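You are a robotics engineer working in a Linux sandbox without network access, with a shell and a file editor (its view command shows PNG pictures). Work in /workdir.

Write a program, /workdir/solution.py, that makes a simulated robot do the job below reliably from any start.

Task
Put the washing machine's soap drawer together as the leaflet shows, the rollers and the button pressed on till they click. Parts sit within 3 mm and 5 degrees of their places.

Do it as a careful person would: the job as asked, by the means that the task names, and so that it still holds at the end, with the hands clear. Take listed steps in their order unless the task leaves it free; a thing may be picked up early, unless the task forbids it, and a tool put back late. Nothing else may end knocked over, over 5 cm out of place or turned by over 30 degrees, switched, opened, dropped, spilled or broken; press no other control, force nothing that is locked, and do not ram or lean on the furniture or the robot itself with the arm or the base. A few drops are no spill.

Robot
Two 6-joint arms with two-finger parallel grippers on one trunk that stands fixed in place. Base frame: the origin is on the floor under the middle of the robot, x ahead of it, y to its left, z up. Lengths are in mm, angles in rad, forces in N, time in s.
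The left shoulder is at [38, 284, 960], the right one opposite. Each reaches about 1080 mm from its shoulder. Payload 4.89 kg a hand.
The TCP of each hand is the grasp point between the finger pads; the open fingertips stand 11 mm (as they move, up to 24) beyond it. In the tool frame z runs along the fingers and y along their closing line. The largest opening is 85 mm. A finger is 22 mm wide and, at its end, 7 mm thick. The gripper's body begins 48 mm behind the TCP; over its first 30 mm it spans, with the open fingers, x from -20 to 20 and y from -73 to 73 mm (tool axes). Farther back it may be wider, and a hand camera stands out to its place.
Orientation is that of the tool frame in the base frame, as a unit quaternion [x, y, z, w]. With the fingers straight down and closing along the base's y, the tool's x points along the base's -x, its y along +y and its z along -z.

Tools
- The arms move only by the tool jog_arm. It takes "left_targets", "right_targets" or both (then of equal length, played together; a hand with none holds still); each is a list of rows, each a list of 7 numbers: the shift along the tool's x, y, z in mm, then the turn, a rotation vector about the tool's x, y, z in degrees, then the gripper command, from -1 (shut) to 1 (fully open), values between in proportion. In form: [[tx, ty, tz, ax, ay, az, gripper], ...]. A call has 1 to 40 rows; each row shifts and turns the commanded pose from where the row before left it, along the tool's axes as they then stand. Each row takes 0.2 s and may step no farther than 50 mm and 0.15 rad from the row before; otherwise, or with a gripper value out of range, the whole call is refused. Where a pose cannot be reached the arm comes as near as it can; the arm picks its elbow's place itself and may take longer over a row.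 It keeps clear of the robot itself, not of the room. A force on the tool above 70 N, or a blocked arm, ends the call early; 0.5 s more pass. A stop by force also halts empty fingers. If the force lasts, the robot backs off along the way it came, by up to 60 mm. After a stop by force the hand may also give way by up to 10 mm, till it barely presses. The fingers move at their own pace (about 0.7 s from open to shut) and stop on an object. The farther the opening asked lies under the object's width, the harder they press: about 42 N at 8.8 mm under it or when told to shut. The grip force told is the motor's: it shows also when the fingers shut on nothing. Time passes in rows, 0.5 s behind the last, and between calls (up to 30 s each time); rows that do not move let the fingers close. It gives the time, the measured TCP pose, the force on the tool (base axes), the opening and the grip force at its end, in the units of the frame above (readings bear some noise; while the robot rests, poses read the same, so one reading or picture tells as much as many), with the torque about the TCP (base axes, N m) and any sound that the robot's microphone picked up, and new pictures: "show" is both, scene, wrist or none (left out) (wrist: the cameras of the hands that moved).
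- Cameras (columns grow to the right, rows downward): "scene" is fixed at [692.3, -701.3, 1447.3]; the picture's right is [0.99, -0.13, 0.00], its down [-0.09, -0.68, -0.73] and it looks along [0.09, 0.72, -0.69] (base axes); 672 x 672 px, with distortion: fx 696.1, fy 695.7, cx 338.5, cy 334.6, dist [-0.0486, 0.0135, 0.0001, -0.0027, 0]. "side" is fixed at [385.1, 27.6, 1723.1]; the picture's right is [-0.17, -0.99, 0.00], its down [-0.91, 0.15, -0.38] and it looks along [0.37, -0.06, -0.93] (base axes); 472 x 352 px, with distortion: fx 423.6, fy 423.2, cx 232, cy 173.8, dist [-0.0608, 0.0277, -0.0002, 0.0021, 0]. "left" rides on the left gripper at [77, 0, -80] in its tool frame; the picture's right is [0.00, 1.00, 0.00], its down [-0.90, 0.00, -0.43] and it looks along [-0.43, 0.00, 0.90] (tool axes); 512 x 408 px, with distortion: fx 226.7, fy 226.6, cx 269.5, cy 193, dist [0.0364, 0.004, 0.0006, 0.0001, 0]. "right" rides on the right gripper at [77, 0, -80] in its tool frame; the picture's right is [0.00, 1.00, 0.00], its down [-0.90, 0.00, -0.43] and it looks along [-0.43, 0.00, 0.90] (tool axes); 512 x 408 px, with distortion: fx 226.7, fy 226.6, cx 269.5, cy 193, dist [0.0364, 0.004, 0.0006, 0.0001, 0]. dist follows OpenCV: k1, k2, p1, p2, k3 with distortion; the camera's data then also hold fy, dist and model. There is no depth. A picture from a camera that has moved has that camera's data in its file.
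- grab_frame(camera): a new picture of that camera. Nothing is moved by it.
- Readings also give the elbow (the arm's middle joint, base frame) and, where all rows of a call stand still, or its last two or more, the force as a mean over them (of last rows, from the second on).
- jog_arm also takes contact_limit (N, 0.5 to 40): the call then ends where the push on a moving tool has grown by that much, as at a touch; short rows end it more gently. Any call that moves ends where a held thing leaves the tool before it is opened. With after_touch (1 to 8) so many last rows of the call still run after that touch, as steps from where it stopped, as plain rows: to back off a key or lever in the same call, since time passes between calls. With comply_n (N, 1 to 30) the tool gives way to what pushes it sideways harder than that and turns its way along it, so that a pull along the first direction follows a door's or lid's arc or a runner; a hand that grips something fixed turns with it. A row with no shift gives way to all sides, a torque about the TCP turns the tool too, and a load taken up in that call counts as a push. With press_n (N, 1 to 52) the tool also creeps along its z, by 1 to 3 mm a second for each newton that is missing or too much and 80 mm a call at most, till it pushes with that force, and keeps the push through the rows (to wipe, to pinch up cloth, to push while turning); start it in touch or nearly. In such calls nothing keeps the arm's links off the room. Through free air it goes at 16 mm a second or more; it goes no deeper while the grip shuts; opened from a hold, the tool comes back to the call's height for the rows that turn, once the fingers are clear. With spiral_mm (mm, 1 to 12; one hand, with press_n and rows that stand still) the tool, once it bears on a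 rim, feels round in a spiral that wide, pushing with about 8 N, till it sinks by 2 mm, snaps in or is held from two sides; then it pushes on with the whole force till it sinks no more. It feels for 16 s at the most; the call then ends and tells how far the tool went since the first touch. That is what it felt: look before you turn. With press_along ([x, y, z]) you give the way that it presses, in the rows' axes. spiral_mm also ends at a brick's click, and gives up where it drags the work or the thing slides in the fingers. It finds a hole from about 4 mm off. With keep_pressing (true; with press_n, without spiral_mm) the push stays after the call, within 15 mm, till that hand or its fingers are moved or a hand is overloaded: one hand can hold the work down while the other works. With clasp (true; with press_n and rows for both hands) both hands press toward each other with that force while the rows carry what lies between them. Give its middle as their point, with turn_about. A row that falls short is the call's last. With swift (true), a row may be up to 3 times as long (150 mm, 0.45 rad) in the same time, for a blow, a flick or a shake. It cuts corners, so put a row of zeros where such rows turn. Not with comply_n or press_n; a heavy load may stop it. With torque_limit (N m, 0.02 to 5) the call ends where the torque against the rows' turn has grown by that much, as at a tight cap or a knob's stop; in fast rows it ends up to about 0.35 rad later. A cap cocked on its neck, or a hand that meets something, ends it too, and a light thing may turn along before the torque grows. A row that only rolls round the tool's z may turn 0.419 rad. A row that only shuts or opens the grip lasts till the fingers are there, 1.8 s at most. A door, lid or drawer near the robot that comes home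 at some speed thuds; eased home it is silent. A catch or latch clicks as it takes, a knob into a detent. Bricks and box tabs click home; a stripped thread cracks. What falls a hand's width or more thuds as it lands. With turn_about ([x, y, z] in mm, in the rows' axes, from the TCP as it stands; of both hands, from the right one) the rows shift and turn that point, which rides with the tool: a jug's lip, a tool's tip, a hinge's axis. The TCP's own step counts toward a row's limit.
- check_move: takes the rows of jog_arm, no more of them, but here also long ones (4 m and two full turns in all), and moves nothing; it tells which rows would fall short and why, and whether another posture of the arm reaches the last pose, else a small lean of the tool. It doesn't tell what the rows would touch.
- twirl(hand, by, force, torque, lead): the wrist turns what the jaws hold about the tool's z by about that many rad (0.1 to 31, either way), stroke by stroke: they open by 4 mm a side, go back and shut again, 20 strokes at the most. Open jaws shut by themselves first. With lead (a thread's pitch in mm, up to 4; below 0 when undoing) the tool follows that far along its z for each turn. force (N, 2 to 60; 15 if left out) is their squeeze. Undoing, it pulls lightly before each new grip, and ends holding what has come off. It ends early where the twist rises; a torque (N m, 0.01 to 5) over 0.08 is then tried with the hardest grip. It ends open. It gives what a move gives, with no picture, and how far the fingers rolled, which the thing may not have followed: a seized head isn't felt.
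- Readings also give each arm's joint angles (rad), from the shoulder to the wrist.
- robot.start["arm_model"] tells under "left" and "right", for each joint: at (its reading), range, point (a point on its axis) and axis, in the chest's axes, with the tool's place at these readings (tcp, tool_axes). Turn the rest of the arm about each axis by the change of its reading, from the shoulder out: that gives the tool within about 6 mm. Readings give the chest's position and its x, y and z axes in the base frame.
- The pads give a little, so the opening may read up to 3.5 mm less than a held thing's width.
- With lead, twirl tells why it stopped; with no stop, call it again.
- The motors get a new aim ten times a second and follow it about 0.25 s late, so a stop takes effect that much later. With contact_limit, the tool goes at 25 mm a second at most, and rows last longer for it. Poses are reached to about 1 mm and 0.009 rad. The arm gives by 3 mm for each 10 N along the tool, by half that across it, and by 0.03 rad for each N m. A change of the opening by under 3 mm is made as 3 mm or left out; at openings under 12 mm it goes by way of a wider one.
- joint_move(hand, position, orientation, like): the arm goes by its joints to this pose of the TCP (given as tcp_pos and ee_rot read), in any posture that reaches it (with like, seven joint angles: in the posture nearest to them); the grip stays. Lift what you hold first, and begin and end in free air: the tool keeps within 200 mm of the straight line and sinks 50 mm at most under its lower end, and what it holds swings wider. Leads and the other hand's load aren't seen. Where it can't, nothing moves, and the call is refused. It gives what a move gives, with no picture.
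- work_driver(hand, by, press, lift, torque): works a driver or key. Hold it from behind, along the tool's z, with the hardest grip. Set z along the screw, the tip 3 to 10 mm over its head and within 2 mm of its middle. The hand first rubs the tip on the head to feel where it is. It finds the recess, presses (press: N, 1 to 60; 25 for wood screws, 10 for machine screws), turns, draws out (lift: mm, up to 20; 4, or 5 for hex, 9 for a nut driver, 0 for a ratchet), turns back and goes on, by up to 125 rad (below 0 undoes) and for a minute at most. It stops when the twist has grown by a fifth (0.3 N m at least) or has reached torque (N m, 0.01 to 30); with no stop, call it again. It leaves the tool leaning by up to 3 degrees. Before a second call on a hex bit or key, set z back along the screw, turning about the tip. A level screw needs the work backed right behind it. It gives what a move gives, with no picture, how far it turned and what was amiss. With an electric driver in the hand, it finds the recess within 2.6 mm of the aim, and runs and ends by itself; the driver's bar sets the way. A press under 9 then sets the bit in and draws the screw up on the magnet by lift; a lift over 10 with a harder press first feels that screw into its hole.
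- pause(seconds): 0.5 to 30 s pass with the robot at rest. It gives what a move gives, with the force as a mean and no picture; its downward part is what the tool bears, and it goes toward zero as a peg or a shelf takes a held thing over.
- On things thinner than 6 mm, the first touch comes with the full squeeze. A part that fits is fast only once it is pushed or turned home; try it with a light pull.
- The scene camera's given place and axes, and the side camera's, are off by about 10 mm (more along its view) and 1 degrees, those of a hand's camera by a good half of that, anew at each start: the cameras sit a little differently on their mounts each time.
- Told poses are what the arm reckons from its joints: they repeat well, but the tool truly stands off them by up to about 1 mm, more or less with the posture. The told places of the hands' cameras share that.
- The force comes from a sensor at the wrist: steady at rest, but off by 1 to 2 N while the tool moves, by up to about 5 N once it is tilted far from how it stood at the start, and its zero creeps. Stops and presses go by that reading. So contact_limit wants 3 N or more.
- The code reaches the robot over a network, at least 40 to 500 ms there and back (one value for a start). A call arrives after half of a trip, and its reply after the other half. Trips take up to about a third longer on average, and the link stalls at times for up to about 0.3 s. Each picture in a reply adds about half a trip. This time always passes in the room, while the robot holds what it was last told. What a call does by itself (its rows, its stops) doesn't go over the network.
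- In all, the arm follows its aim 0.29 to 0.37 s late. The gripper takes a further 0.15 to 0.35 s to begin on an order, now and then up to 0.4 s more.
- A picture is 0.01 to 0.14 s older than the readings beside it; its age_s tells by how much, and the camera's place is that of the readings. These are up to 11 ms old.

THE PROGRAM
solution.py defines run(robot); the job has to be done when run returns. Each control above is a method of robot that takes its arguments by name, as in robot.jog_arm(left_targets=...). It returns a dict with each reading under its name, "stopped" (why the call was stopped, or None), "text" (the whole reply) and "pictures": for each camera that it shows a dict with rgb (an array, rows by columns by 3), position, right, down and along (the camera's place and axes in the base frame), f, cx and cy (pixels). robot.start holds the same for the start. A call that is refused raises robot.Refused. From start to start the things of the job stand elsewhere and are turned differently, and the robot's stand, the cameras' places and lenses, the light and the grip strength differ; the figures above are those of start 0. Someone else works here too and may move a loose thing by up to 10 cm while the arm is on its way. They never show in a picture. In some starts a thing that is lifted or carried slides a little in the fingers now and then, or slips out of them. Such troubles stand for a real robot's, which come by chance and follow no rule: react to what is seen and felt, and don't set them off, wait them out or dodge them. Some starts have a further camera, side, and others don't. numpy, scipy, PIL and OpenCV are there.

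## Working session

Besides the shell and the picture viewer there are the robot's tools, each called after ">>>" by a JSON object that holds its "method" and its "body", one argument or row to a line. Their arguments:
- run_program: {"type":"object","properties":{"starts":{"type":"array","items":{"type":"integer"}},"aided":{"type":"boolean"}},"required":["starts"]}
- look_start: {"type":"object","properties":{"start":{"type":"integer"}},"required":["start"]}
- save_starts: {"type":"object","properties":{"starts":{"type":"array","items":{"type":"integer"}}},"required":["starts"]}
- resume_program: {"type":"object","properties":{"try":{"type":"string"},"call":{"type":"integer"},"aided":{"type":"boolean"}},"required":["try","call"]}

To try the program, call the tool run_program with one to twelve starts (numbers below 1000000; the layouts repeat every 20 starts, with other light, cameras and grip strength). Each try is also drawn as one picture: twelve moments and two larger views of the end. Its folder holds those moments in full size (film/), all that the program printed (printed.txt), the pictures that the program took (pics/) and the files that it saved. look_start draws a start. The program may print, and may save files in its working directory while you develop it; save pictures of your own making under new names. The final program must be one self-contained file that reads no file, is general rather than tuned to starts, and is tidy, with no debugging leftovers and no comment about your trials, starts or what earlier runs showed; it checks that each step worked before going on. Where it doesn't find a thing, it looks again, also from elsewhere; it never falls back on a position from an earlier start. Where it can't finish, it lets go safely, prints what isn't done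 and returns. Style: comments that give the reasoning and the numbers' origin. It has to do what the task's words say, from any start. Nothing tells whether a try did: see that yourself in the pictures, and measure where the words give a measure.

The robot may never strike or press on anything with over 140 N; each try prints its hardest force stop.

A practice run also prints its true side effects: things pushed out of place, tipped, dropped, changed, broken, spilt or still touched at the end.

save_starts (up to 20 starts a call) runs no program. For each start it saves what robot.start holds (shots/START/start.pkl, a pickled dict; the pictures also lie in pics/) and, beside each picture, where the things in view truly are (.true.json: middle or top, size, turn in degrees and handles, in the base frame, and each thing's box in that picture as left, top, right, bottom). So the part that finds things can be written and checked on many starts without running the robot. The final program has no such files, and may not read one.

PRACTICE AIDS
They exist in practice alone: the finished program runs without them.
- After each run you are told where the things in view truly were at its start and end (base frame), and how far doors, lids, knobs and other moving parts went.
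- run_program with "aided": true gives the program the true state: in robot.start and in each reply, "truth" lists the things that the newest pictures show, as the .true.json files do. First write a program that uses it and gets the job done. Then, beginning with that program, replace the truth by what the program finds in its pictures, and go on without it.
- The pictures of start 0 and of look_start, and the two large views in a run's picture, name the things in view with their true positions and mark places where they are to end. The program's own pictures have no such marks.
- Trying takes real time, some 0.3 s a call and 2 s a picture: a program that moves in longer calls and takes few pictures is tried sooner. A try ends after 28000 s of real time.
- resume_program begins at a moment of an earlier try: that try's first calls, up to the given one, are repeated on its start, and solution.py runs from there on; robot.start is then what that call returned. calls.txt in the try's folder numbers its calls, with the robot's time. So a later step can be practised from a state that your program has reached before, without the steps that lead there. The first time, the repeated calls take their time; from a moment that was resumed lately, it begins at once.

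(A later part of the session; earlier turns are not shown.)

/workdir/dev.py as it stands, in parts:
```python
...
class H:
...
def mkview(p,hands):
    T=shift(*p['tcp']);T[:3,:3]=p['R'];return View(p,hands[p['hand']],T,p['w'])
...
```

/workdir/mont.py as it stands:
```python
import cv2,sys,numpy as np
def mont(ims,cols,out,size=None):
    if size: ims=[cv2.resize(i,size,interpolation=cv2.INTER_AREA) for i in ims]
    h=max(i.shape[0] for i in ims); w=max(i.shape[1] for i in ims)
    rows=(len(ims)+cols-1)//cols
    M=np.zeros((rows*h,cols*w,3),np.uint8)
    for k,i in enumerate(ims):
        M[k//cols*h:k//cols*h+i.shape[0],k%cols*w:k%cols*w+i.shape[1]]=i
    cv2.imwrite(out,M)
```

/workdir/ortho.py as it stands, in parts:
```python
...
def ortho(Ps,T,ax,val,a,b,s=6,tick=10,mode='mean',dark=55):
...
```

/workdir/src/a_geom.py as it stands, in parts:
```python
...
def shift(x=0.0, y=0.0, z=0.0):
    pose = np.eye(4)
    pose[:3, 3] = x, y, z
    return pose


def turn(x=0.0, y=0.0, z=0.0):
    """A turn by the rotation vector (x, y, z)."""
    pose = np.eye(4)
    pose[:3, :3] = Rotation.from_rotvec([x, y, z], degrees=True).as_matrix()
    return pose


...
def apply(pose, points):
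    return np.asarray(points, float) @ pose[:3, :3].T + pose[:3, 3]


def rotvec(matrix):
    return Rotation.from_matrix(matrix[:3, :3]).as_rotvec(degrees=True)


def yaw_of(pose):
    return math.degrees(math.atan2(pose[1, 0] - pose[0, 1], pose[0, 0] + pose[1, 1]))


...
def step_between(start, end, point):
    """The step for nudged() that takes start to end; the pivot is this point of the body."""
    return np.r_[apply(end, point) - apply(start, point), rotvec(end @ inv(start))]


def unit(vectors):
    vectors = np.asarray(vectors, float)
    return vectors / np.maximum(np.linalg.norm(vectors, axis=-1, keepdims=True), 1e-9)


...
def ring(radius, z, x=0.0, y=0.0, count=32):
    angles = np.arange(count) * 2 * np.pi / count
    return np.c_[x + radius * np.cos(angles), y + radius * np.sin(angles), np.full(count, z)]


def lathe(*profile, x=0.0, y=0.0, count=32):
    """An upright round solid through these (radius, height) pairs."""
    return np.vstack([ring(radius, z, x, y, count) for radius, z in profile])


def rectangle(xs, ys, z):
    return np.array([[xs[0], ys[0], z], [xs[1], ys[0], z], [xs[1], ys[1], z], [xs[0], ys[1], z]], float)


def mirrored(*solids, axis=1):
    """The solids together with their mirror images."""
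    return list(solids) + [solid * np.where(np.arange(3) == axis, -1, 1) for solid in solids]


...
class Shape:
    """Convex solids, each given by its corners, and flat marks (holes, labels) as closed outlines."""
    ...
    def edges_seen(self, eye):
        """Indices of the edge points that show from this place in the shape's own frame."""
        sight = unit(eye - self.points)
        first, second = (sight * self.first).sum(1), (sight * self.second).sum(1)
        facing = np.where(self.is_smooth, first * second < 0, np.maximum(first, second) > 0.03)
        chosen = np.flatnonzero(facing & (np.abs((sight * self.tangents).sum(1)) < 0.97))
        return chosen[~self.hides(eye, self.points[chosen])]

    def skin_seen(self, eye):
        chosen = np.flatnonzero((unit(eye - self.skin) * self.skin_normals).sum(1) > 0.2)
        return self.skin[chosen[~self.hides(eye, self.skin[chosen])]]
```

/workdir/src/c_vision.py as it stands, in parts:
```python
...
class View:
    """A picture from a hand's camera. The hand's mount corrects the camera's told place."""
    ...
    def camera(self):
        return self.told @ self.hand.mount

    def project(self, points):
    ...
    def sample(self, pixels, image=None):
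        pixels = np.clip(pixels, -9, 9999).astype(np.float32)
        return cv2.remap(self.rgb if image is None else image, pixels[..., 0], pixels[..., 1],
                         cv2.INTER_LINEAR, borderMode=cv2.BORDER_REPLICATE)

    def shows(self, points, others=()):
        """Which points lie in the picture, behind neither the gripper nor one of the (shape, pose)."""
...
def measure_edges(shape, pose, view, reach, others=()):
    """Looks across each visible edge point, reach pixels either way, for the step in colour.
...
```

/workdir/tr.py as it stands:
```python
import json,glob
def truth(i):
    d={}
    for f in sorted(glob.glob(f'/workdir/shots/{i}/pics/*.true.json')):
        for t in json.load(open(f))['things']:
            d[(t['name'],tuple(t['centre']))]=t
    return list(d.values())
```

View /workdir/v/a.png

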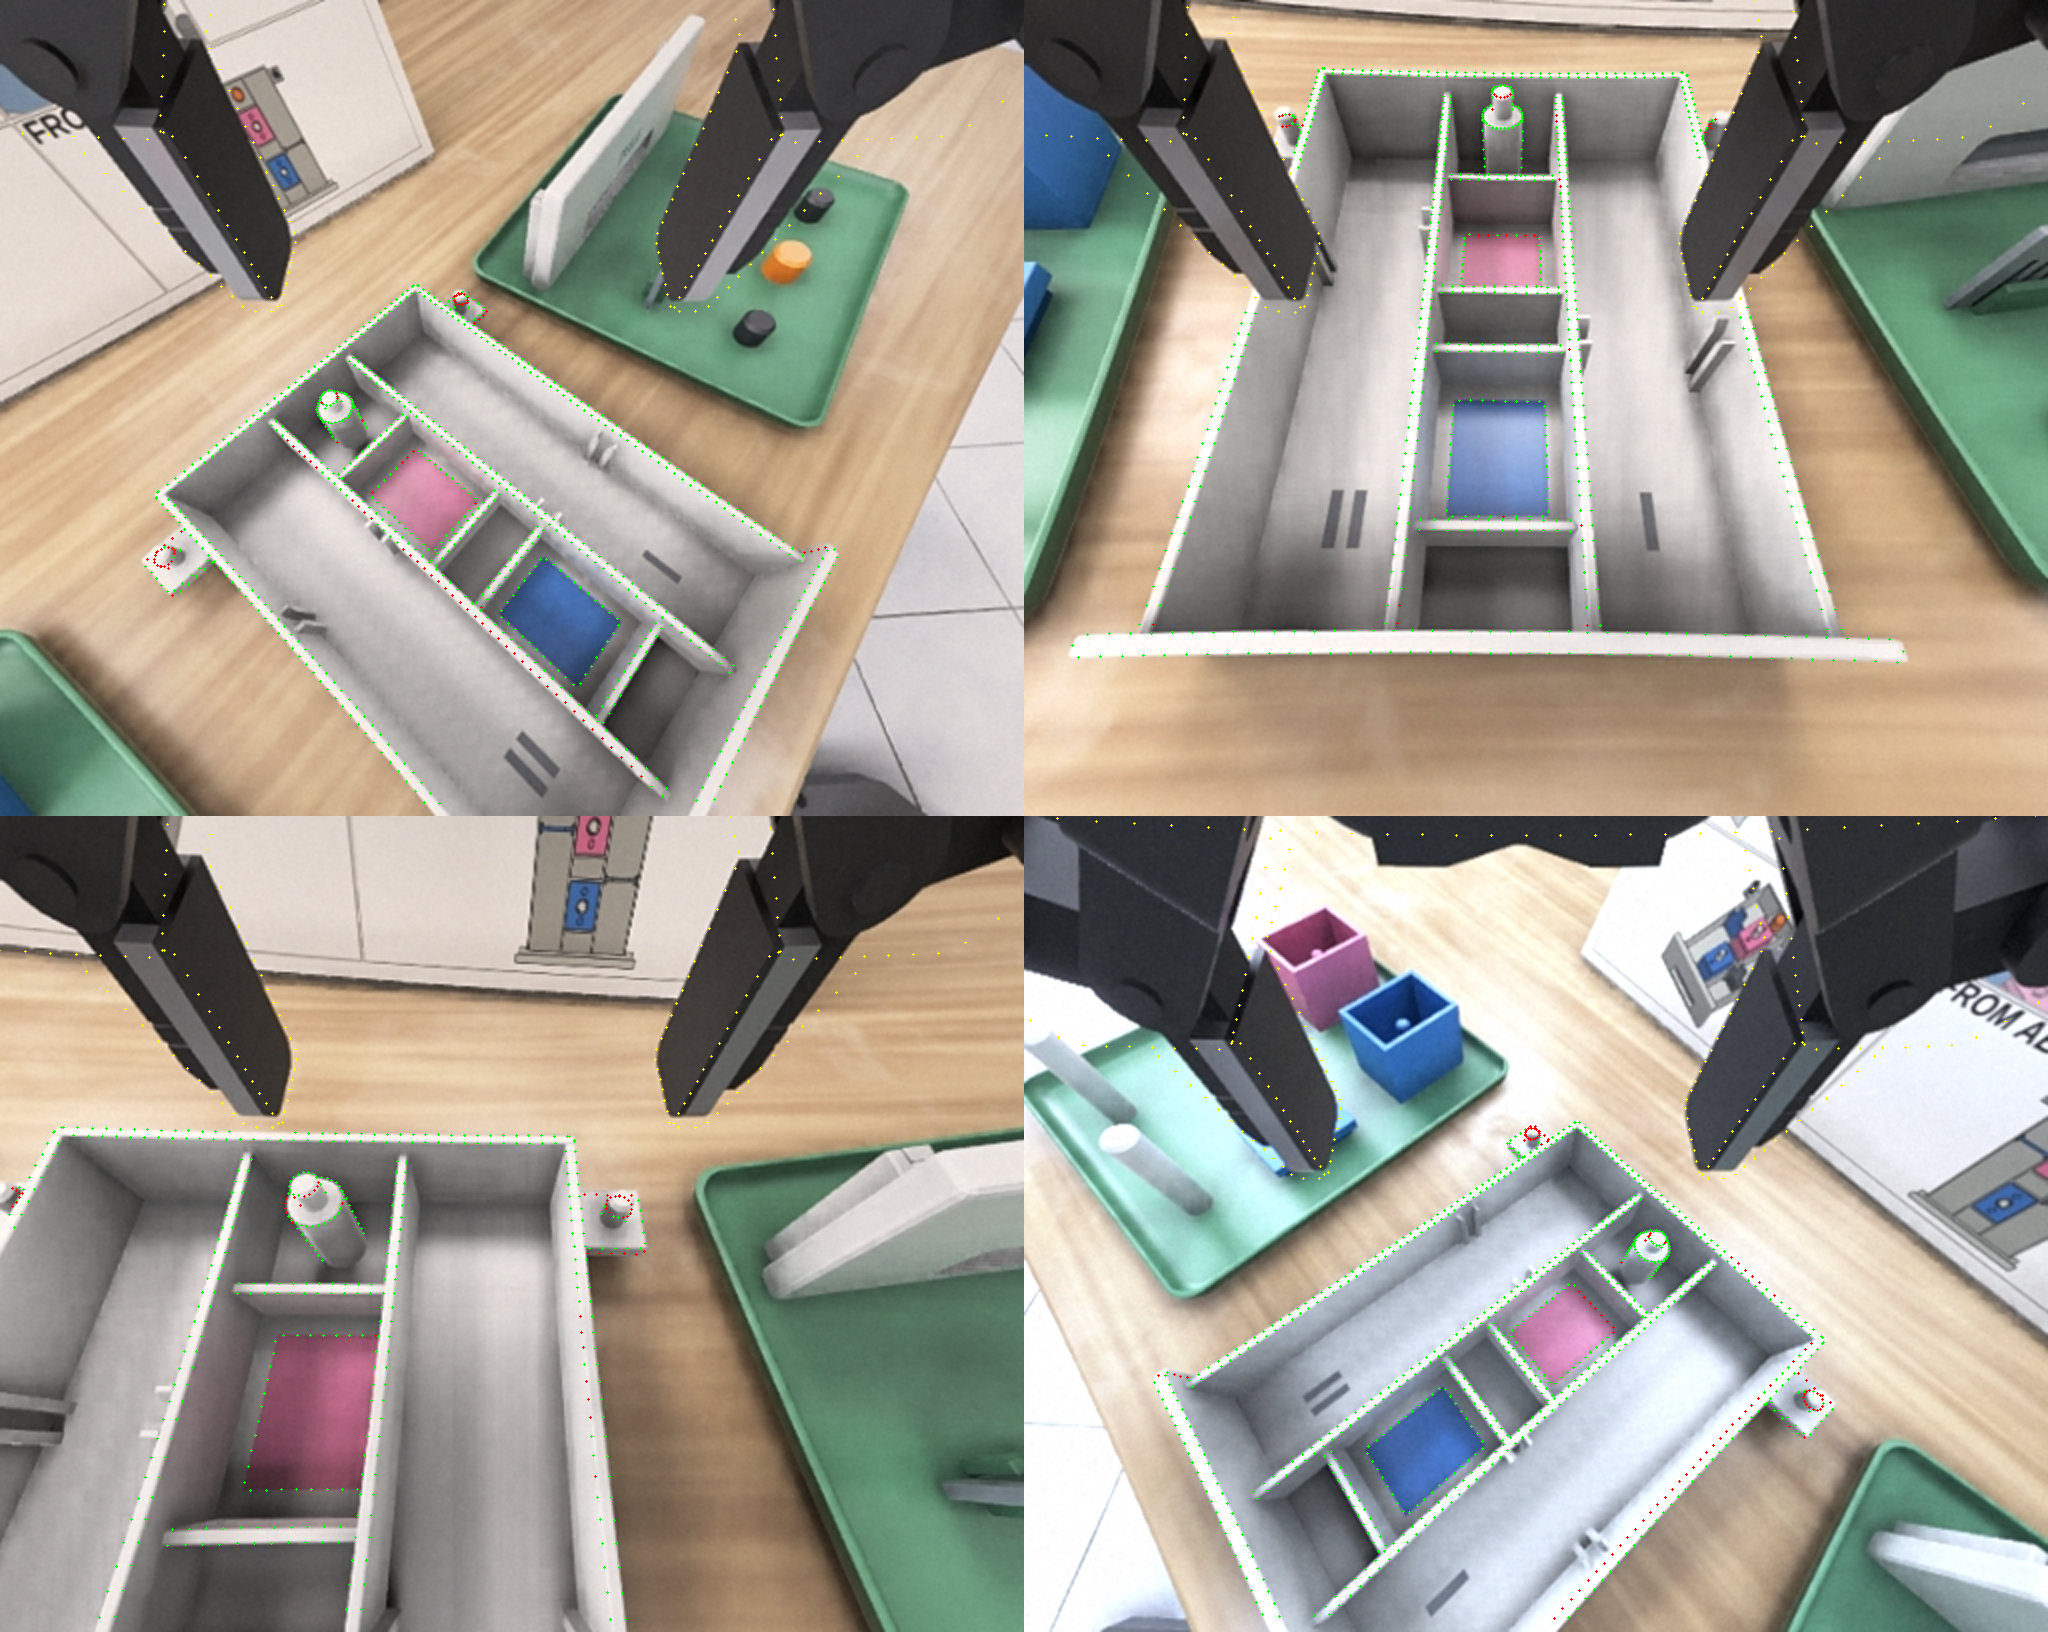

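```bash
cd /workdir; cat > dims.py <<'E'
from dev import *
def lines(shape,items,reach=2.5,minn=15):
    "per straight edge: offset across it"
    key=lambda k:(tuple(np.abs(shape.tangents[k]).round(2)),tuple((shape.points[k]*(np.abs(shape.tangents[k])<0.5)).round(1)))
    G={}
    for v,pose in items:
        pts,ac,miss,h=measure_edges(shape,pose,v,reach)
        if not len(pts): continue
        loc=apply(inv(pose),pts);idx=np.argmin(((loc[:,None]-shape.points)**2).sum(2),1)
        J=np.stack([((v.project(pts+0.1*pose[:3,a])-v.project(pts))*ac).sum(1)/0.1 for a in range(3)],1)
        for k,j,m,hh in zip(idx,J,miss,h):
            if hh>8 and np.abs(shape.tangents[k]).max()>0.9999: G.setdefault(key(k),[]).append([*j,m])
    for k in sorted(G):
        A=np.array(G[k])
        if len(A)<minn: continue
        r=least_squares(lambda d:np.r_[A[:,:3]@d-A[:,3],d*0.3],np.zeros(3),loss='cauchy',f_scale=0.4)
        print('xyz'[int(np.argmax(k[0]))],np.array(k[1]),len(A),r.x.round(1),end=' | ')
    print()
def params(make,p0,items,reach=2.5,its=4):
    p=np.array(p0,float)
    for it in range(its):
        s=make(*p);Js=[];M=[];alt=[]
        for k in range(len(p)):
            q=p.copy();q[k]+=0.002;a=make(*q);alt.append((a.points[np.argmin(((s.points[:,None]-a.points)**2).sum(2),1)]-s.points)/0.002)
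        alt=np.array(alt);alt[np.abs(alt)>5]=0
        for v,pose in items:
            pts,ac,miss,h=measure_edges(s,pose,v,reach)
            if not len(pts): continue
            loc=apply(inv(pose),pts);idx=np.argmin(((loc[:,None]-s.points)**2).sum(2),1)
            J=np.stack([((v.project(pts+0.1*pose[:3,a])-v.project(pts))*ac).sum(1)/0.1 for a in range(3)],1)
            Js.append(np.einsum('na,kna->nk',J,alt[:,idx])[h>8]);M.append(miss[h>8])
        J=np.vstack(Js);M=np.concatenate(M)
        r=least_squares(lambda d:np.r_[J@d-M,d*0.5],np.zeros(len(p)),loss='cauchy',f_scale=0.4);p+=r.x
    return p,np.median(np.abs(r.fun)),len(M)
E
cat > t2.py <<'E'
from dims import *
P=pickle.load(open('P12.pkl','rb'));hands={'left':H(),'right':H()}
for h,x in (('left',[-1.665,-5.9,12.431,-0.21,-0.375,0.006]),('right',[1.706,5.947,6.007,-0.036,-0.3,-0.037])): hands[h].mount=shift(*x[:3])@turn(*x[3:])
V=[mkview(p,hands) for p in P]
g=shift(729.3,17.5,740)@turn(0,0,-1)
I=[(V[i],Fit(SHELL,g,[V[i]],[10,10,10,3,3,3]).pose) for i,p in enumerate(P) if p['tag'].startswith('shell')]
lines(SHELL,I,minn=40)
for x,y,z in ((92,92,33),(92,-92,33),(90,0,46)):
    print(params(lambda x,y,z,r:Shape([lathe((r,z-9),(r,z),x=x,y=y)],spacing=2),(x,y,z,4),I))
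print(params(lambda x,y,z,r:Shape([lathe((r,z-20),(r,z),x=x,y=y)],spacing=2),(90,0,36,8.5),I))
from ortho import ortho
for (v,pose),p in zip(I,[p for p in P if p['tag'].startswith('shell')]):
    c=inv(pose)@v.camera;p['Rc']=c[:3,:3];p['tc']=c[:3,3]
S=[p for p in P if p['tag'].startswith('shell')]
o=lambda S,*a:ortho(S,np.eye(4),*a,12,5,dark=55)
ims=[o(S,2,34,(20,45),(40,15)),o(S,2,34,(20,45),(82,57)),o(S,2,34,(-30,-5),(-15,-40)),o(S,2,34,(-30,-5),(-57,-82)),
 o([P[i] for i in (1,2,4,36,37)],1,-71,(-30,-5),(45,0)),o([P[i] for i in (6,7,8,34,35)],1,71,(20,45),(45,0)),o([P[i] for i in (6,7,8,34,35)],1,92,(80,105),(45,0)),o([P[i] for i in (19,20,21,22,23,9)],0,92,(-105,-75),(45,0))]
cv2.imwrite('v/a.png',np.vstack([np.hstack(ims[:4]+[ims[0][:,:60]*0]),np.hstack(ims[4:])]))
E
python3 -W ignore t2.py
```

```text
z [85.3 -7.1  0. ] 56 [-0.4  0.5  0. ] | z [90.  -8.5  0. ] 54 [0.2 0.2 0. ] | z [90.   8.5  0. ] 47 [-0.1 -0.4 -0. ] | z [93.3 -7.9  0. ] 47 [-0.3  0.1  0. ] | z [93.3  7.9  0. ] 63 [-0.9 -0.1  0. ] | y [-112.    0.   50.] 480 [ 0. -0. -0.] | y [-108.   -0.   50.] 490 [ 0.   0.  -0.1] | y [-81.7  -0.   26. ] 292 [0.  0.  0.2] | y [-78.7   0.   26. ] 292 [-0.2 -0.  -0.1] | y [-72.    0.    4.1] 216 [-0.  -0.   0.2] | y [-28.   -0.    4.1] 216 [-0.1  0.   0.4] | y [-21.3   0.   26. ] 327 [ 0.1 -0.   0.1] | y [-18.3  -0.   26. ] 327 [ 0.1  0.  -0. ] | y [ 4.3 -0.  26. ] 334 [-0.  0. -0.] | y [ 7.3  0.  26. ] 332 [-0.1  0.  -0.2] | y [14.   0.   4.1] 166 [-0.   0.  -1.7] | y [58.  -0.   4.1] 243 [-0.1  0.  -0.8] | y [64.7  0.  26. ] 370 [ 0.2  0.  -0.1] | y [67.7 -0.  26. ] 370 [-0.   0.   0.2] | y [82.  0. 18.] 168 [ 0.1  0.  -1.3] | y [82.  0. 22.] 197 [0.  0.  0.1] | y [102.   0.  22.] 125 [ 1.9 -0.  -0.1] | y [109.   0.  40.] 1134 [ 0.1  0.  -0.1] | y [112.  -0.  40.]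 1199 [-0.2 -0.   0.2] | x [   0. -102.   22.] 112 [0.  0.3 0.4] | x [  0. -78.   0.] 98 [-0.  -0.1  0.4] | x [  0. -78.  40.] 1409 [-0.   0.1  0.1] | x [  0. -75.  40.] 1062 [ 0.   0.  -0.2] | x [ -0.  -25.7  34. ] 1491 [ 0.  -0.   0.1] | x [  0.  -22.7  34. ] 1488 [-0.  -0.1 -0.1] | x [ -0.  -17.    4.1] 509 [ 0.  -0.1  0.3] | x [-0.  17.   4.1] 507 [ 0.  -0.1  0.2] | x [ 0.  22.7 34. ] 1496 [-0.   0.1  0.1] | x [-0.  25.7 34. ] 1470 [ 0.   0.1 -0.1] | x [ 0. 75. 40.] 1351 [ 0.   0.1 -0.1] | x [ 0. 78. 40.] 1341 [ 0.  -0.   0.1] | x [  0. 102.  22.] 99 [ 0.   0.1 -0.1] | 
(array([93.01, 91.96, 33.27,  3.98]), np.float64(0.3771950956268569), 1203)
(array([ 92.93, -92.11,  33.15,   3.97]), np.float64(0.2951786829334247), 1352)
(array([90.02, -0.05, 44.56,  3.89]), np.float64(0.3670579776994496), 1697)
(array([89.97, -0.07, 35.82,  8.14]), np.float64(0.15881166907693092), 1931)
```

View /workdir/v/a.png

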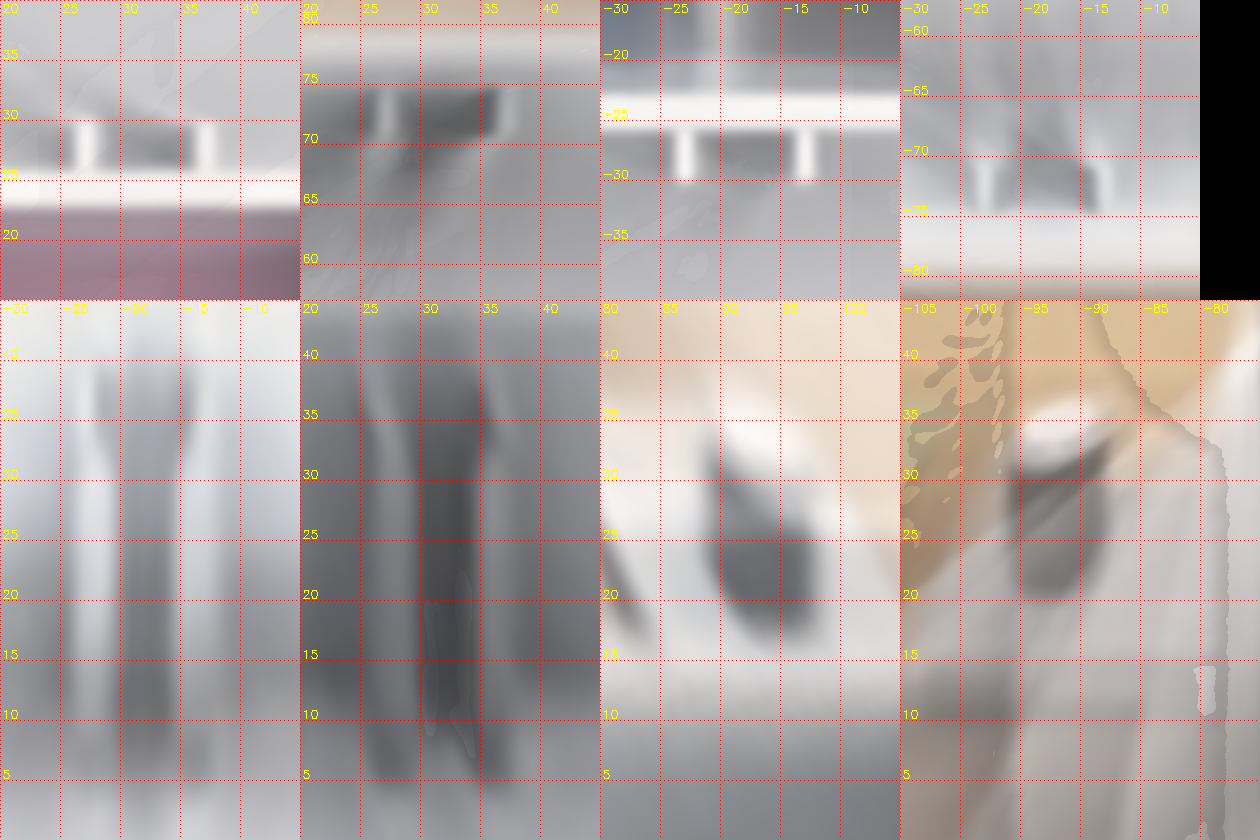

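```bash
cd /workdir; cat > src/b_parts.py <<'E'

# ---------------------------------------------------------------------------
# The kit. Sizes were measured in close pictures from the hand cameras. Each frame has its
# origin in the middle of the foot; once assembled, all have x from the drawer's front to its
# rear, y to the left and z up.
# ---------------------------------------------------------------------------

TABLE = 740.0                               # rough height of the bench; each hand measures it anew
FLOOR = 4.0                                 # thickness of the shell's floor and of the trays
POCKETS = {"blue": -50.0, "pink": 36.0}     # x of the pockets with the coloured labels
PINS = ((93.0, 92.0), (93.0, -92.0))        # the rollers' pins
POST = (90.0, 0.0)                          # the button's pin

SHELL = Shape(
    [box((-112, -108), (-82, 82), (0, 50)), box((-108, 112), (-78, 78), (0, FLOOR)),
     box((109, 112), (-78, 78), (0, 40)), lathe((8, 0), (8, 36), x=POST[0]),
     lathe((4, 36), (4, 44.5), x=POST[0], count=16)]
    + mirrored(box((-108, 112), (75, 78), (0, 40)), box((-108, 112), (22.8, 25.8), (0, 34)),
               box((82, 104), (78, 102), (17, 22)), lathe((4, 22), (4, 33.3), x=93, y=92, count=16))
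    + [box((x + side * 28.8, x + side * 31.8), (-23, 23), (0, 26)) for x in POCKETS.values() for side in (-1, 1)],
    marks=[(rectangle((x - 22, x + 22), (-17, 17), FLOOR + 0.3), UP) for x in POCKETS.values()],
    spacing=4.0)
INSERT = Shape([box((-28, 28), (-22, 22), (0, 3)), lathe((4, 0), (4, 33), (3, 34), count=16)]
               + mirrored(box((-28, 28), (19, 22), (0, 44))) + mirrored(box((25, 28), (-22, 22), (0, 44)), axis=0))
TUBE = Shape([lathe((8, 0), (8, 59), (7, 60))], spacing=2.0)
COVER = Shape([box((-28, 28), (-22, 22), (7, 13)), box((-24.5, 24.5), (-18.5, 18.5), (0, 7))],
              marks=[(ring(9, 13, count=24), UP), (ring(4.5, 13, 17.5, count=12), UP),
                     (ring(4.5, 13, -17.5, count=12), UP)])
PLATE = Shape([box((-2, 2), (-24, 24), (0, 36)), box((-2, 2), (-11, 11), (0, 56))], spacing=2.0)
ROLLER = Shape([lathe((9, 0), (9, 13.5), (7.5, 15))], spacing=2.0)
BUTTON = Shape([lathe((11, 0), (11, 14.5), (9.5, 16))], spacing=2.0)
PANEL = Shape([box((-10.5, 1.5), (-96, 96), (0, 68)), box((1.5, 6.5), (-88, 88), (50, 53))]
              + mirrored(box((1.5, 10.5), (83, 88), (0, 53)), box((6.5, 10.5), (77, 88), (0, 53))),
              spacing=4.0)

E
cat > src/d_search.py <<'E'

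def ramp(values, low, high):
    return np.clip((values - low) / (high - low), 0, 1)


def colour_share(rgb, colour):
    """From 0 to 1, how well pixels suit a colour. The bands are wide, as light and cameras vary."""
    hsv = cv2.cvtColor(rgb.reshape(-1, 1, 3) / np.float32(255), cv2.COLOR_RGB2HSV).reshape(rgb.shape)
    hue, saturation, value = np.moveaxis(hsv, -1, 0)

    def near(middle, width):
        return ramp(np.abs((hue - middle + 180) % 360 - 180), width + 10, width)

    if colour == "blue":
        return near(212, 18) * ramp(saturation, 0.18, 0.32)
    if colour == "pink":
        return near(332, 22) * ramp(saturation, 0.06, 0.16)
    if colour == "orange":
        return near(30, 18) * ramp(saturation, 0.35, 0.6) * ramp(value, 0.2, 0.4)
    if colour == "black":
        return ramp(value, 0.62, 0.42) * ramp(saturation * value, 0.14, 0.08)
    plain = ramp(saturation * value, 0.22, 0.13) * (1 - near(135, 30) * ramp(saturation, 0.2, 0.3))
    return plain * (ramp(value, 0.25, 0.45) if colour == "white" else ramp(value, 0.1, 0.2))


DIRECTIONS = 8


def evidence(views, colour, xs, ys, z):
    """The views laid onto the plane at height z: a map for each edge direction, and one of colour.

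    Only what really lies at that height falls on the same spot from every viewpoint.
    """
    grid = np.stack(np.broadcast_arrays(xs[None, :], ys[:, None], z), -1)
    total = np.zeros((DIRECTIONS + 1, *grid.shape[:2]), np.float32)
    seen_by = np.full(grid.shape[:2], 0.2, np.float32)
    for view in views:
        coarse = grid[::3, ::3]
        seen = view.shows(coarse.reshape(-1, 3)).reshape(coarse.shape[:2]).astype(np.float32)
        if not seen.any():
            continue
        seen = cv2.resize(seen, grid.shape[1::-1])
        flat = view.sample(view.project(grid), cv2.GaussianBlur(view.rgb, (0, 0), 0.6))
        dx, dy = cv2.Sobel(flat, -1, 1, 0) / 4, cv2.Sobel(flat, -1, 0, 1) / 4
        xx, yy, xy = (dx * dx).sum(2), (dy * dy).sum(2), (dx * dy).sum(2)
        strength = ramp(np.sqrt(xx + yy), 8, 45) / (xx + yy + 1e-6)
        for k in range(DIRECTIONS):
            double = 2 * np.pi * k / DIRECTIONS
            agreement = np.maximum((yy - xx) * math.cos(double) - 2 * xy * math.sin(double), 0)
            total[k] += seen * cv2.GaussianBlur(strength * agreement ** 2 / (xx + yy + 1e-6), (3, 3), 0.6)
        total[-1] += seen * colour_share(flat, colour)
        seen_by += seen
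    return total / seen_by


def candidates(shape, colour, rest, yaws, views, area, count):
    """The best matches of the shape's outline from above, lying as in rest, within (x0, x1, y0, y1)."""
    cell = 1.5 if shape.radius < 60 else 2.5
    into = inv(rest)
    eye = apply(into, apply(rest, shape.middle) + 600 * UP)
    chosen = shape.edges_seen(eye)
    chosen = chosen[np.abs(shape.tangents[chosen] @ rest[2, :3]) < 0.3]
    chosen = chosen[::max(1, len(chosen) // 90)]
    edges, tangents = apply(rest, shape.points[chosen]), shape.tangents[chosen] @ rest[:3, :3].T
    skin = apply(rest, shape.skin_seen(eye))
    skin = skin[::max(1, len(skin) // 20)]
    points = np.vstack([edges, skin])
    weights = np.r_[np.full(len(edges), 0.65 / len(edges)), np.full(len(skin), 0.35 / len(skin))]

    margin = int(np.hypot(*points[:, :2].T).max() / cell) + 2
    xs = np.arange(area[0] - margin * cell, area[1] + (margin + 1) * cell, cell)
    ys = np.arange(area[2] - margin * cell, area[3] + (margin + 1) * cell, cell)
    top = points[:, 2].max()
    levels, level = np.unique(top - 4 * np.round((top - points[:, 2]) / 4), return_inverse=True)
    maps = [evidence(views, colour, xs, ys, z) for z in levels]
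    rows, columns = len(ys) - 2 * margin, len(xs) - 2 * margin
    best, best_yaw = np.zeros((rows, columns), np.float32), np.zeros((rows, columns))
    for yaw in yaws:
        cells = np.round(apply(turn(z=yaw), points)[:, :2] / cell).astype(int) + margin
        angles = np.arctan2(tangents[:, 1], tangents[:, 0]) + math.radians(yaw)
        channels = np.r_[np.round(angles / np.pi * DIRECTIONS).astype(int) % DIRECTIONS, np.full(len(skin), -1)]
        score = np.zeros_like(best)
        for (column, row), k, channel, weight in zip(cells, level, channels, weights):
            score += np.float32(weight) * maps[k][channel, row:row + rows, column:column + columns]
        best_yaw[score > best] = yaw
        best = np.maximum(best, score)
    found = []
    for _ in range(count):
        row, column = np.unravel_index(best.argmax(), best.shape)
        if best[row, column] < 0.25:
            break
        found.append(shift(xs[column + margin], ys[row + margin]) @ turn(z=best_yaw[row, column]) @ rest)
        cv2.circle(best, (int(column), int(row)), int(12 / cell), 0, -1)
    return found


def colour_match(shape, colour, pose, views, others=()):
    """How well the shape's visible faces have the colour."""
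    shares = []
    for view in views:
        points = apply(pose, shape.skin_seen(apply(inv(pose), view.camera[:3, 3])))
        points = points[view.shows(points, others)]
        if len(points):
            shares.append(colour_share(view.sample(view.project(points)[None]), colour)[0])
    return float(np.concatenate(shares).mean()) if shares else 0.0


def calibrate(hand, sightings):
    """Sets the hand's camera mount from (view, shell pose in that camera's frame) pairs.

    The shell stands still and level, so the right mount is the one under which all sightings
    agree. Returns the shell's pose and by how much (mm) each sighting is left in disagreement.
    """
    view, local = sightings[-1]
    rough = view.camera @ local

    def unpack(x):
        return shift(*x[:3]) @ turn(*x[3:6]), shift(*x[6:9]) @ turn(z=x[9])

    def disagreements(x):
        mount, shell = unpack(x)
        return np.array([step_between(shell, view.told @ mount @ local, SHELL.middle) for view, local in sightings])

    def residuals(x):
        # A sighting is good to about 0.3 mm and 0.1 degrees; a mount is off by some mm and under a degree.
        return np.r_[(disagreements(x) / [0.3, 0.3, 0.3, 0.1, 0.1, 0.05]).ravel(), x[:6] / [6, 6, 10, 0.7, 0.7, 0.7]]

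    start = np.r_[hand.mount[:3, 3], rotvec(hand.mount), rough[:3, 3], yaw_of(rough)]
    solution = least_squares(residuals, start, loss="soft_l1").x
    hand.mount, shell = unpack(solution)
    return shell, np.linalg.norm(disagreements(solution)[:, :3], axis=1)

E
cat > t3.py <<'E'
from dev import *
from tr import truth
for i in range(20):
    s=pickle.load(open(f'shots/{i}/start.pkl','rb'));t=[t for t in truth(i) if 'shell' in t['name']][0]
    out=[]
    for h in ('left','right'):
        T=shift(*s[h+'_tcp_pos']);T[:3,:3]=Rotation.from_quat(s[h+'_ee_rot']).as_matrix()
        v=View(s['pictures'][h],H(),T,85);t0=time.time()
        C=candidates(SHELL,'white',shift(z=740),np.arange(0,360,3),[v],(550,1000,-350,350),3)
        F=[Fit(SHELL,c,[v],[15,15,15,1.5,1.5,5],(5,3,2)) for c in C]
        out.append(' '.join('[%.0f %.0f %.0f q%.2f n%d]'%(*(f.pose[:2,3]-t['centre'][:2]),(yaw_of(f.pose)-t['yaw']-90+180)%360-180,f.quality,f.count) for f in F[:2])+' %.1fs'%(time.time()-t0))
    print(i,*out,sep=' | ')
E
python3 t3.py
```

```text
0 | [-0 -2 179 q0.61 n877] [-64 1 3 q0.39 n924] 0.7s | [200 -120 89 q0.29 n969] [170 -120 87 q0.26 n903] 0.6s
1 | [5 -0 0 q0.75 n1054] [8 10 -180 q0.61 n1127] 0.7s | [0 -1 -0 q0.90 n1028] [0 -25 0 q0.53 n1025] 0.7s
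2 | [-15 3 -180 q0.65 n887] [-2 4 179 q0.66 n850] 0.6s | [-13 -5 180 q0.59 n807] [7 -1 -179 q0.57 n747] 0.7s
3 | [-2 4 1 q0.92 n1019] [-16 6 -179 q0.64 n1081] 0.7s | [-7 -7 179 q0.54 n940] [3 -15 180 q0.50 n897] 0.7s
4 | [-24 4 1 q0.50 n1059] [-0 2 -178 q0.56 n917] 0.7s | [-7 1 0 q0.89 n990] [3 -4 -178 q0.68 n847] 0.7s
5 | [-39 28 -93 q0.33 n903] [-87 -29 -3 q0.29 n865] 0.7s | [-3 4 1 q0.86 n843] [-4 3 1 q0.86 n822] 0.6s
6 | [12 7 1 q0.90 n850] [13 6 180 q0.71 n972] 0.6s | [-17 6 -173 q0.55 n735] [-1 -1 -180 q0.61 n674] 0.6s
7 | [8 -3 -0 q0.96 n946] [-6 -3 -180 q0.73 n920] 0.7s | [0 1 -0 q0.83 n527] [53 -3 1 q0.47 n653] 0.6s
8 | [-1 -9 -0 q0.91 n769] [226 16 86 q0.24 n877] 0.7s | [17 -1 -0 q0.96 n779] [-10 -18 179 q0.59 n918] 0.6s
9 | [-297 101 96 q0.21 n1118] [-274 256 -85 q0.19 n1030] 0.7s | [-283 -140 -132 q0.18 n894] [-224 -110 -86 q0.21 n1110] 0.6s
10 | [3 6 1 q0.95 n925] [-23 1 0 q0.63 n989] 0.7s | [-5 1 0 q0.81 n879] [7 5 -178 q0.63 n835] 0.7s
11 | [5 4 1 q0.96 n819] [5 30 179 q0.59 n855] 0.7s | [-4 0 -0 q0.94 n934] [-4 1 -0 q0.93 n934] 0.7s
12 | [-11 3 180 q0.67 n995] [2 3 179 q0.69 n961] 0.7s | [-9 2 0 q0.90 n842] [-25 -0 178 q0.65 n935] 0.7s
13 | [235 176 4 q0.23 n770] [-181 105 95 q0.22 n1118] 0.7s | [-20 -0 178 q0.54 n735] [-106 0 5 q0.28 n791] 0.7s
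14 | [-2 -10 179 q0.64 n934] [-16 -12 -179 q0.63 n981] 0.7s | [-5 3 -0 q0.92 n765] [2 -1 178 q0.69 n797] 0.7s
15 | [-55 28 -95 q0.26 n935] [-27 -7 179 q0.36 n731] 0.7s | [-4 7 -178 q0.59 n745] [-51 3 -179 q0.41 n838] 0.7s
16 | [47 107 -6 q0.24 n812] [61 98 -91 q0.36 n654] 0.6s | [-12 5 177 q0.49 n729] [-33 7 -178 q0.46 n785] 0.7s
17 | [2 2 0 q0.96 n909] [-10 -1 180 q0.69 n1019] 0.7s | [-11 -0 178 q0.63 n795] [-21 23 179 q0.33 n848] 0.7s
18 | [-83 -12 5 q0.25 n864] [-64 7 4 q0.39 n781] 0.7s | [-17 -3 -180 q0.69 n730] [-10 -25 -179 q0.65 n664] 0.7s
19 | [-12 -2 -180 q0.61 n950] [-9 28 -178 q0.56 n840] 0.7s | [-28 38 -171 q0.30 n721] [-274 -4 -119 q0.13 n883] 0.7s
```

```bash
cd /workdir; cat > src/e_hand.py <<'E'

# ---------------------------------------------------------------------------
# Moving
# ---------------------------------------------------------------------------

DOWN = turn(y=180)      # fingers straight down, closing along y, the camera on the robot's side
OPEN = 85.0
LONGEST_STRETCH = 0.98  # share of the straight arm's length; it leaves the elbow bent by 0.4 rad
WIDEST_ROLL = 165.0     # the last joint's range is 175 degrees either way


def lean_of(tool):
    """The rotation vector that leans fingers from straight down to where they point."""
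    axis = np.cross(-UP, tool[:3, 2])
    return unit(axis) * math.degrees(math.atan2(np.linalg.norm(axis), -tool[2, 2]))


def posed(position, yaw=0.0, lean=(0.0, 0.0, 0.0)):
    return shift(*position) @ turn(*lean) @ turn(z=yaw) @ DOWN


class Hand:
    """One arm with its gripper and camera."""

    def __init__(self, robot, name):
        self.robot, self.name = robot, name
        self.side = 1 if name == "left" else -1
        model = robot.start["arm_model"][name]
        points, level_axis = np.array(model["point"]), np.array(model["axis"][1])
        self.base = points[0] + robot.start["chest position"]
        self.offset = abs((points[5] - points[0]) @ level_axis)
        self.upper, self.fore = (np.linalg.norm(np.cross(points[b] - points[a], level_axis)) for a, b in ((1, 3), (3, 4)))
        self.wrist_link = np.linalg.norm(np.cross(points[6] - points[5], model["axis"][6]))
        self.length = abs((model["tcp"] - points[5]) @ model["axis"][6])
        self.mount = np.eye(4)
        self.table = TABLE
        self.read(robot.start)
        self.opening = min(self.width, OPEN)

    def read(self, reply):
        self.tool = shift(*reply[self.name + "_tcp_pos"])
        self.tool[:3, :3] = Rotation.from_quat(reply[self.name + "_ee_rot"]).as_matrix()
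        self.width = reply[self.name + "_grip_width"]
        self.squeeze = reply[self.name + "_gripper_force"]
        self.force = np.array(reply[self.name + "_force"])
        self.torque = np.array(reply[self.name + "_torque"])
        self.reply = reply
        return reply

    def posture(self, tool):
        """For this tool pose: how stretched the arm is, the last joint's roll, and the arm's joints."""
        wrist = apply(tool, [0, 0, -self.length])
        x, y = (wrist - self.base)[:2]
        heading = math.atan2(y, x) + self.side * math.asin(min(1.0, self.offset / math.hypot(x, y)))
        ahead = np.array([math.cos(heading), math.sin(heading), 0.0])
        sideways = np.cross(UP, ahead)
        link = unit(np.cross(tool[:3, 2], sideways))
        inner_wrist = wrist - self.wrist_link * link
        forearm_end = inner_wrist + self.side * self.offset * sideways
        span = np.linalg.norm(forearm_end - self.base)
        line = (forearm_end - self.base) / span
        part = (span ** 2 + self.upper ** 2 - self.fore ** 2) / (2 * span)
        elbow = self.base + part * line + math.sqrt(max(self.upper ** 2 - part ** 2, 0)) * np.cross(line, sideways)
        roll = math.degrees(math.atan2(-tool[:3, 1] @ link, -tool[:3, 0] @ link))
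        return span / (self.upper + self.fore), roll, [elbow, forearm_end, inner_wrist, wrist, apply(tool, [0, 0, -70])]

    def reaches(self, tool):
        stretch, roll, _ = self.posture(tool)
        return stretch <= LONGEST_STRETCH and abs(roll) <= WIDEST_ROLL

    def within_reach(self, tool):
        """The pose, drawn level toward the shoulder as far as need be."""
        inward = unit((self.base - tool[:3, 3]) * [1, 1, 0])
        while self.posture(tool)[0] > LONGEST_STRETCH and np.linalg.norm((tool[:3, 3] - self.base)[:2]) > 400:
            tool = shift(*4 * inward) @ tool
        return tool

    def unwound_yaw(self, tool):
        """The yaw, counted the way that the last joint has to turn to get there."""
        yaw = yaw_of(turn(*-lean_of(tool)) @ tool @ DOWN)
        return yaw + 360 * round((self.posture(tool)[1] - 20 * self.side - yaw) / 360)

    def rows(self, poses, speed=220.0):
        """jog_arm rows from the measured pose through these, at speed mm/s. A row lasts 0.2 s."""
        rows, last = [], self.tool
        for goal in poses:
            ends = [np.r_[pose[:3, 3], self.unwound_yaw(pose), lean_of(pose)] for pose in (last, goal)]
            way = ends[1] - ends[0]
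            count = math.ceil(max(np.linalg.norm(way[:3]) / (0.2 * speed),
                                  (abs(way[3]) + np.linalg.norm(way[4:])) / 8.0, 1))
            for k in range(1, count + 1):
                at = ends[0] + way * k / count
                pose = posed(at[:3], at[3], at[4:])
                rows.append(self.row(inv(last) @ pose))
                last = pose
        return rows

    def row(self, step=np.eye(4)):
        return [*step[:3, 3].tolist(), *rotvec(step).tolist(), 2 * self.opening / OPEN - 1]

    def jog(self, rows, **options):
        """Plays the rows, 40 to a call. Returns why the arm stopped early, if it did."""
        for first in range(0, len(rows), 40):
            last_call = first + 40 >= len(rows)
            settings = {key: value for key, value in options.items() if last_call or key != "show"}
            reply = self.read(self.robot.jog_arm(**{self.name + "_targets": rows[first:first + 40]}, **settings))
            if reply["stopped"]:
                return reply["stopped"]
        return None

    def move(self, *poses, speed=220.0, rest=0, **options):
        return self.jog(self.rows(poses, speed) + [self.row()] * rest, **options)

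    def grip(self, opening):
        self.opening = float(np.clip(opening, 0, OPEN))
        self.jog([self.row()] * 2)

    def look(self, *poses, speed=220.0):
        """Goes through the poses, comes to rest and takes a picture."""
        if poses:
            self.move(*poses, speed=speed, rest=1, show="wrist")
        if not poses or self.name not in (self.reply.get("pictures") or {}):
            self.read(self.robot.grab_frame(camera=self.name))
        return View(self.reply["pictures"][self.name], self, self.tool, self.width)

E
cat > mk.sh <<'E'
#!/bin/bash
cat /workdir/src/*.py "$@" > /workdir/solution.py
E
chmod +x mk.sh
cat > exp1.py <<'E'
import pickle
np.set_printoptions(precision=2,suppress=True,linewidth=200)
def err(h,T): return step_between(T,h.tool,np.zeros(3))
def run(robot):
    L=Hand(robot,'left');R=Hand(robot,'right')
    for h in (L,R):
        s,roll,J=h.posture(h.tool);print(h.base,h.offset,h.upper,h.fore,h.wrist_link,h.length,s,roll,J[0],robot.start[h.name+'_elbow'],robot.start[h.name+'_joint angles'])
    R.move(posed([500,-480,1000]))
    for T in (posed([780,30,900],20),posed([880,0,900],-70,(0,-20,0)),posed([700,200,900],130)):
        L.move(T,rest=1);print('go',err(L,T),L.posture(T)[:2],L.reply['left_joint angles'],L.posture(T)[2][0],L.reply['left_elbow'])
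        for k in range(2):
            L.jog([L.row()]*3);print(' zero',err(L,T))
        for k in range(4):
            L.move(T,rest=1);print(' fix',err(L,T))
        for k in range(4):
            L.jog([L.row(shift(*(T[:3,:3].T@[0,0,-2])))]*4);T=shift(0,0,-8)@T;print(' down',err(L,T),L.force)
        for k in range(3):
            L.jog([L.row(shift(0.3,0,0))]);T=T@shift(0.3,0,0);print(' small',err(L,T))
        for k in range(3):
            L.jog([L.row(shift(-0.3,0,0))]);T=T@shift(-0.3,0,0);print(' small back',err(L,T))
    o=robot.grab_frame(camera='left');print(list(o.keys()))
E
./mk.sh exp1.py
```

```text
(no output)
```

>>> {"method": "run_program", "body": {
  "starts": [12]
}}

```text
start 12: the program ran to its end; ended at 84 s after 53 calls; force stops 0; side effects: none; picture: runs/005_start12/film.png
truly, at the start (base frame, mm): soap drawer shell middle [729.0, 17.0, 765.0], turned -91.0 degrees; blue softener insert middle [814.0, 219.0, 766.0], turned -86.0 degrees; white siphon tube middle [656.0, 208.0, 774.0], turned -86.0 degrees; blue softener cover middle [726.0, 213.0, 750.0], turned -86.0 degrees; pink bleach insert middle [807.0, 309.0, 766.0], turned -86.0 degrees; white siphon tube middle [650.0, 298.0, 774.0], turned -86.0 degrees; pink bleach cover middle [731.0, 322.0, 750.0], turned -4.0 degrees; blue liquid flap middle [759.0, -283.0, 772.0], turned -82.0 degrees; grey prewash comb middle [746.0, -184.0, 772.0], turned -82.0 degrees; white front panel middle [821.0, -225.0, 778.0], turned -82.0 degrees; black guide roller middle [685.0, -182.0, 751.0], turned -82.0 degrees; black guide roller middle [701.0, -301.0, 751.0], turned -82.0 degrees; orange release button middle [693.0, -242.0, 752.0], turned -82.0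 degrees; panel tray middle [753.0, -234.0, 749.0], turned -82.0 degrees; cup tray middle [737.0, 259.0, 746.0], turned -86.0 degrees
truly, at the end (base frame, mm): soap drawer shell middle [729.0, 17.0, 765.0], turned -91.0 degrees; blue softener insert middle [814.0, 219.0, 766.0], turned -86.0 degrees; white siphon tube middle [656.0, 208.0, 774.0], turned -86.0 degrees; blue softener cover middle [726.0, 213.0, 750.0], turned -86.0 degrees; pink bleach insert middle [807.0, 309.0, 766.0], turned -86.0 degrees; white siphon tube middle [650.0, 298.0, 774.0], turned -86.0 degrees; pink bleach cover middle [731.0, 322.0, 750.0], turned -4.0 degrees; blue liquid flap middle [759.0, -283.0, 772.0], turned -82.0 degrees; grey prewash comb middle [746.0, -184.0, 772.0], turned -82.0 degrees; white front panel middle [821.0, -225.0, 778.0], turned -82.0 degrees; black guide roller middle [685.0, -182.0, 751.0], turned -82.0 degrees; black guide roller middle [701.0, -301.0, 751.0], turned -82.0 degrees; orange release button middle [693.0, -242.0, 752.0], turned -82.0 degrees; cup tray middle [737.0, 259.0, 746.0], turned -86.0 degrees; soap drawer leaflet middle [1061.0, 13.0, 873.0], turned -96.0 degrees; panel tray middle [753.0, -234.0, 749.0], turned -82.0 degrees
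2   0.21  0.15  0.04] [-0.3  0.   0. ]
 down [ 0.3  -0.4   0.5   0.21  0.15  0.04] [-0.1  0.6  0.4]
 down [ 0.4  -0.6   0.7   0.21  0.15  0.04] [-0.2  0.6 -0.1]
 down [ 0.2  -0.2   0.1   0.21  0.15  0.04] [-0.2  0.9 -0.2]
 small [ 0.58 -0.1   0.3   0.21  0.15  0.04]
 small [-0.14 -0.49  0.4   0.21  0.15  0.04]
 small [ 0.15 -0.39  0.4   0.21  0.15  0.04]
 small back [-0.14 -0.49  0.4   0.21  0.15  0.04]
 small back [ 0.78 -0.3   0.4   0.21  0.15  0.04]
 small back [ 0.5  -0.4   0.4   0.21  0.15  0.04]
go [-0.5  -0.4  -0.6   0.13 -0.16 -0.29] (np.float64(0.9246925137119579), -50.556319233292285) [0.36, 1.014, 0.0, 0.791, 2.136, 1.693, -0.887] [ 398.26  293.03 1183.68] [394.9, 285.9, 1185.1]
 zero [-0.6  -0.4  -0.5   0.11 -0.16 -0.14]
 zero [-0.6  -0.3  -0.5   0.11 -0.16 -0.14]
 fix [ 0.2  -0.1   0.6  -0.04  0.22 -0.16]
 fix [-0.1  -0.1  -0.1   0.11 -0.24  0.38]
 fix [ 0.   -0.1  -0.1  -0.02  0.23 -0.26]
 fix [-0.1  -0.1   0.   -0.02  0.23 -0.26]
 down [ 0.2   0.1  -0.1  -0.02  0.23 -0.26] [ 0.  -0.2  1.2]
 down [ 0.3  -0.1   0.5  -0.02  0.23 -0.26] [-0.2 -0.3  1. ]
 down [ 1.    0.1   0.   -0.02  0.23 -0.26] [-0.2  0.6  0.8]
 down [ 0.9   0.    0.2  -0.02  0.23 -0.26] [0.  0.  1.1]
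 small [ 0.9  -0.18  0.34 -0.02  0.23 -0.26]
 small [ 0.99 -0.46  0.37 -0.02  0.23 -0.26]
 small [ 0.79 -0.15  0.31 -0.02  0.23 -0.26]
 small back [ 0.69  0.14  0.27 -0.02  0.23 -0.26]
 small back [ 0.7  -0.38  0.44 -0.02  0.23 -0.26]
 small back [ 0.6  -0.1   0.4  -0.02  0.23 -0.26]
go [-0.5  -0.4  -1.4   0.06 -0.41  0.2 ] (np.float64(0.7247927164063989), 137.55752121935723) [0.133, 0.534, 0.0, 1.531, 2.072, 1.574, 2.407] [ 275.06  391.57 1325.42] [274.1, 383.9, 1326.1]
 zero [-0.4  -0.4  -1.2   0.06 -0.41  0.2 ]
 zero [-0.4  -0.4  -1.2   0.06 -0.41  0.2 ]
 fix [ 0.   -0.4   0.1  -0.1   0.05  0.2 ]
 fix [ 0.8   0.1  -0.1  -0.1   0.05 -0.31]
 fix [-0.5   0.5   0.   -0.1   0.05  0.2 ]
 fix [-0.3  -0.4  -0.1  -0.1   0.05  0.2 ]
 down [-0.2  -0.4   0.1  -0.1   0.05  0.2 ] [ 0.1  0.4 -0.1]
 down [-0.3  -0.4   0.1  -0.1   0.05  0.2 ] [-0.1  0.3  0. ]
 down [-0.1  -0.6  -0.6  -0.1   0.05  0.2 ] [0.  0.3 0.7]
 down [-0.4   0.2   0.3  -0.1   0.05  0.2 ] [0.1 0.6 0.5]
 small [-0.09 -0.67 -0.5  -0.1   0.05  0.1 ]
 small [-0.39 -0.34 -0.5  -0.1   0.05  0.2 ]
 small [-0.58 -0.11 -0.5  -0.1   0.05  0.2 ]
 small back [-0.39 -0.34 -0.5  -0.1   0.05  0.2 ]
 small back [-0.19 -0.57 -0.5  -0.1   0.05  0.2 ]
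 small back [ 0.   -0.8  -0.5  -0.1   0.05  0.2 ]
['stopped', 'text', 'taken', 'pictures']
```

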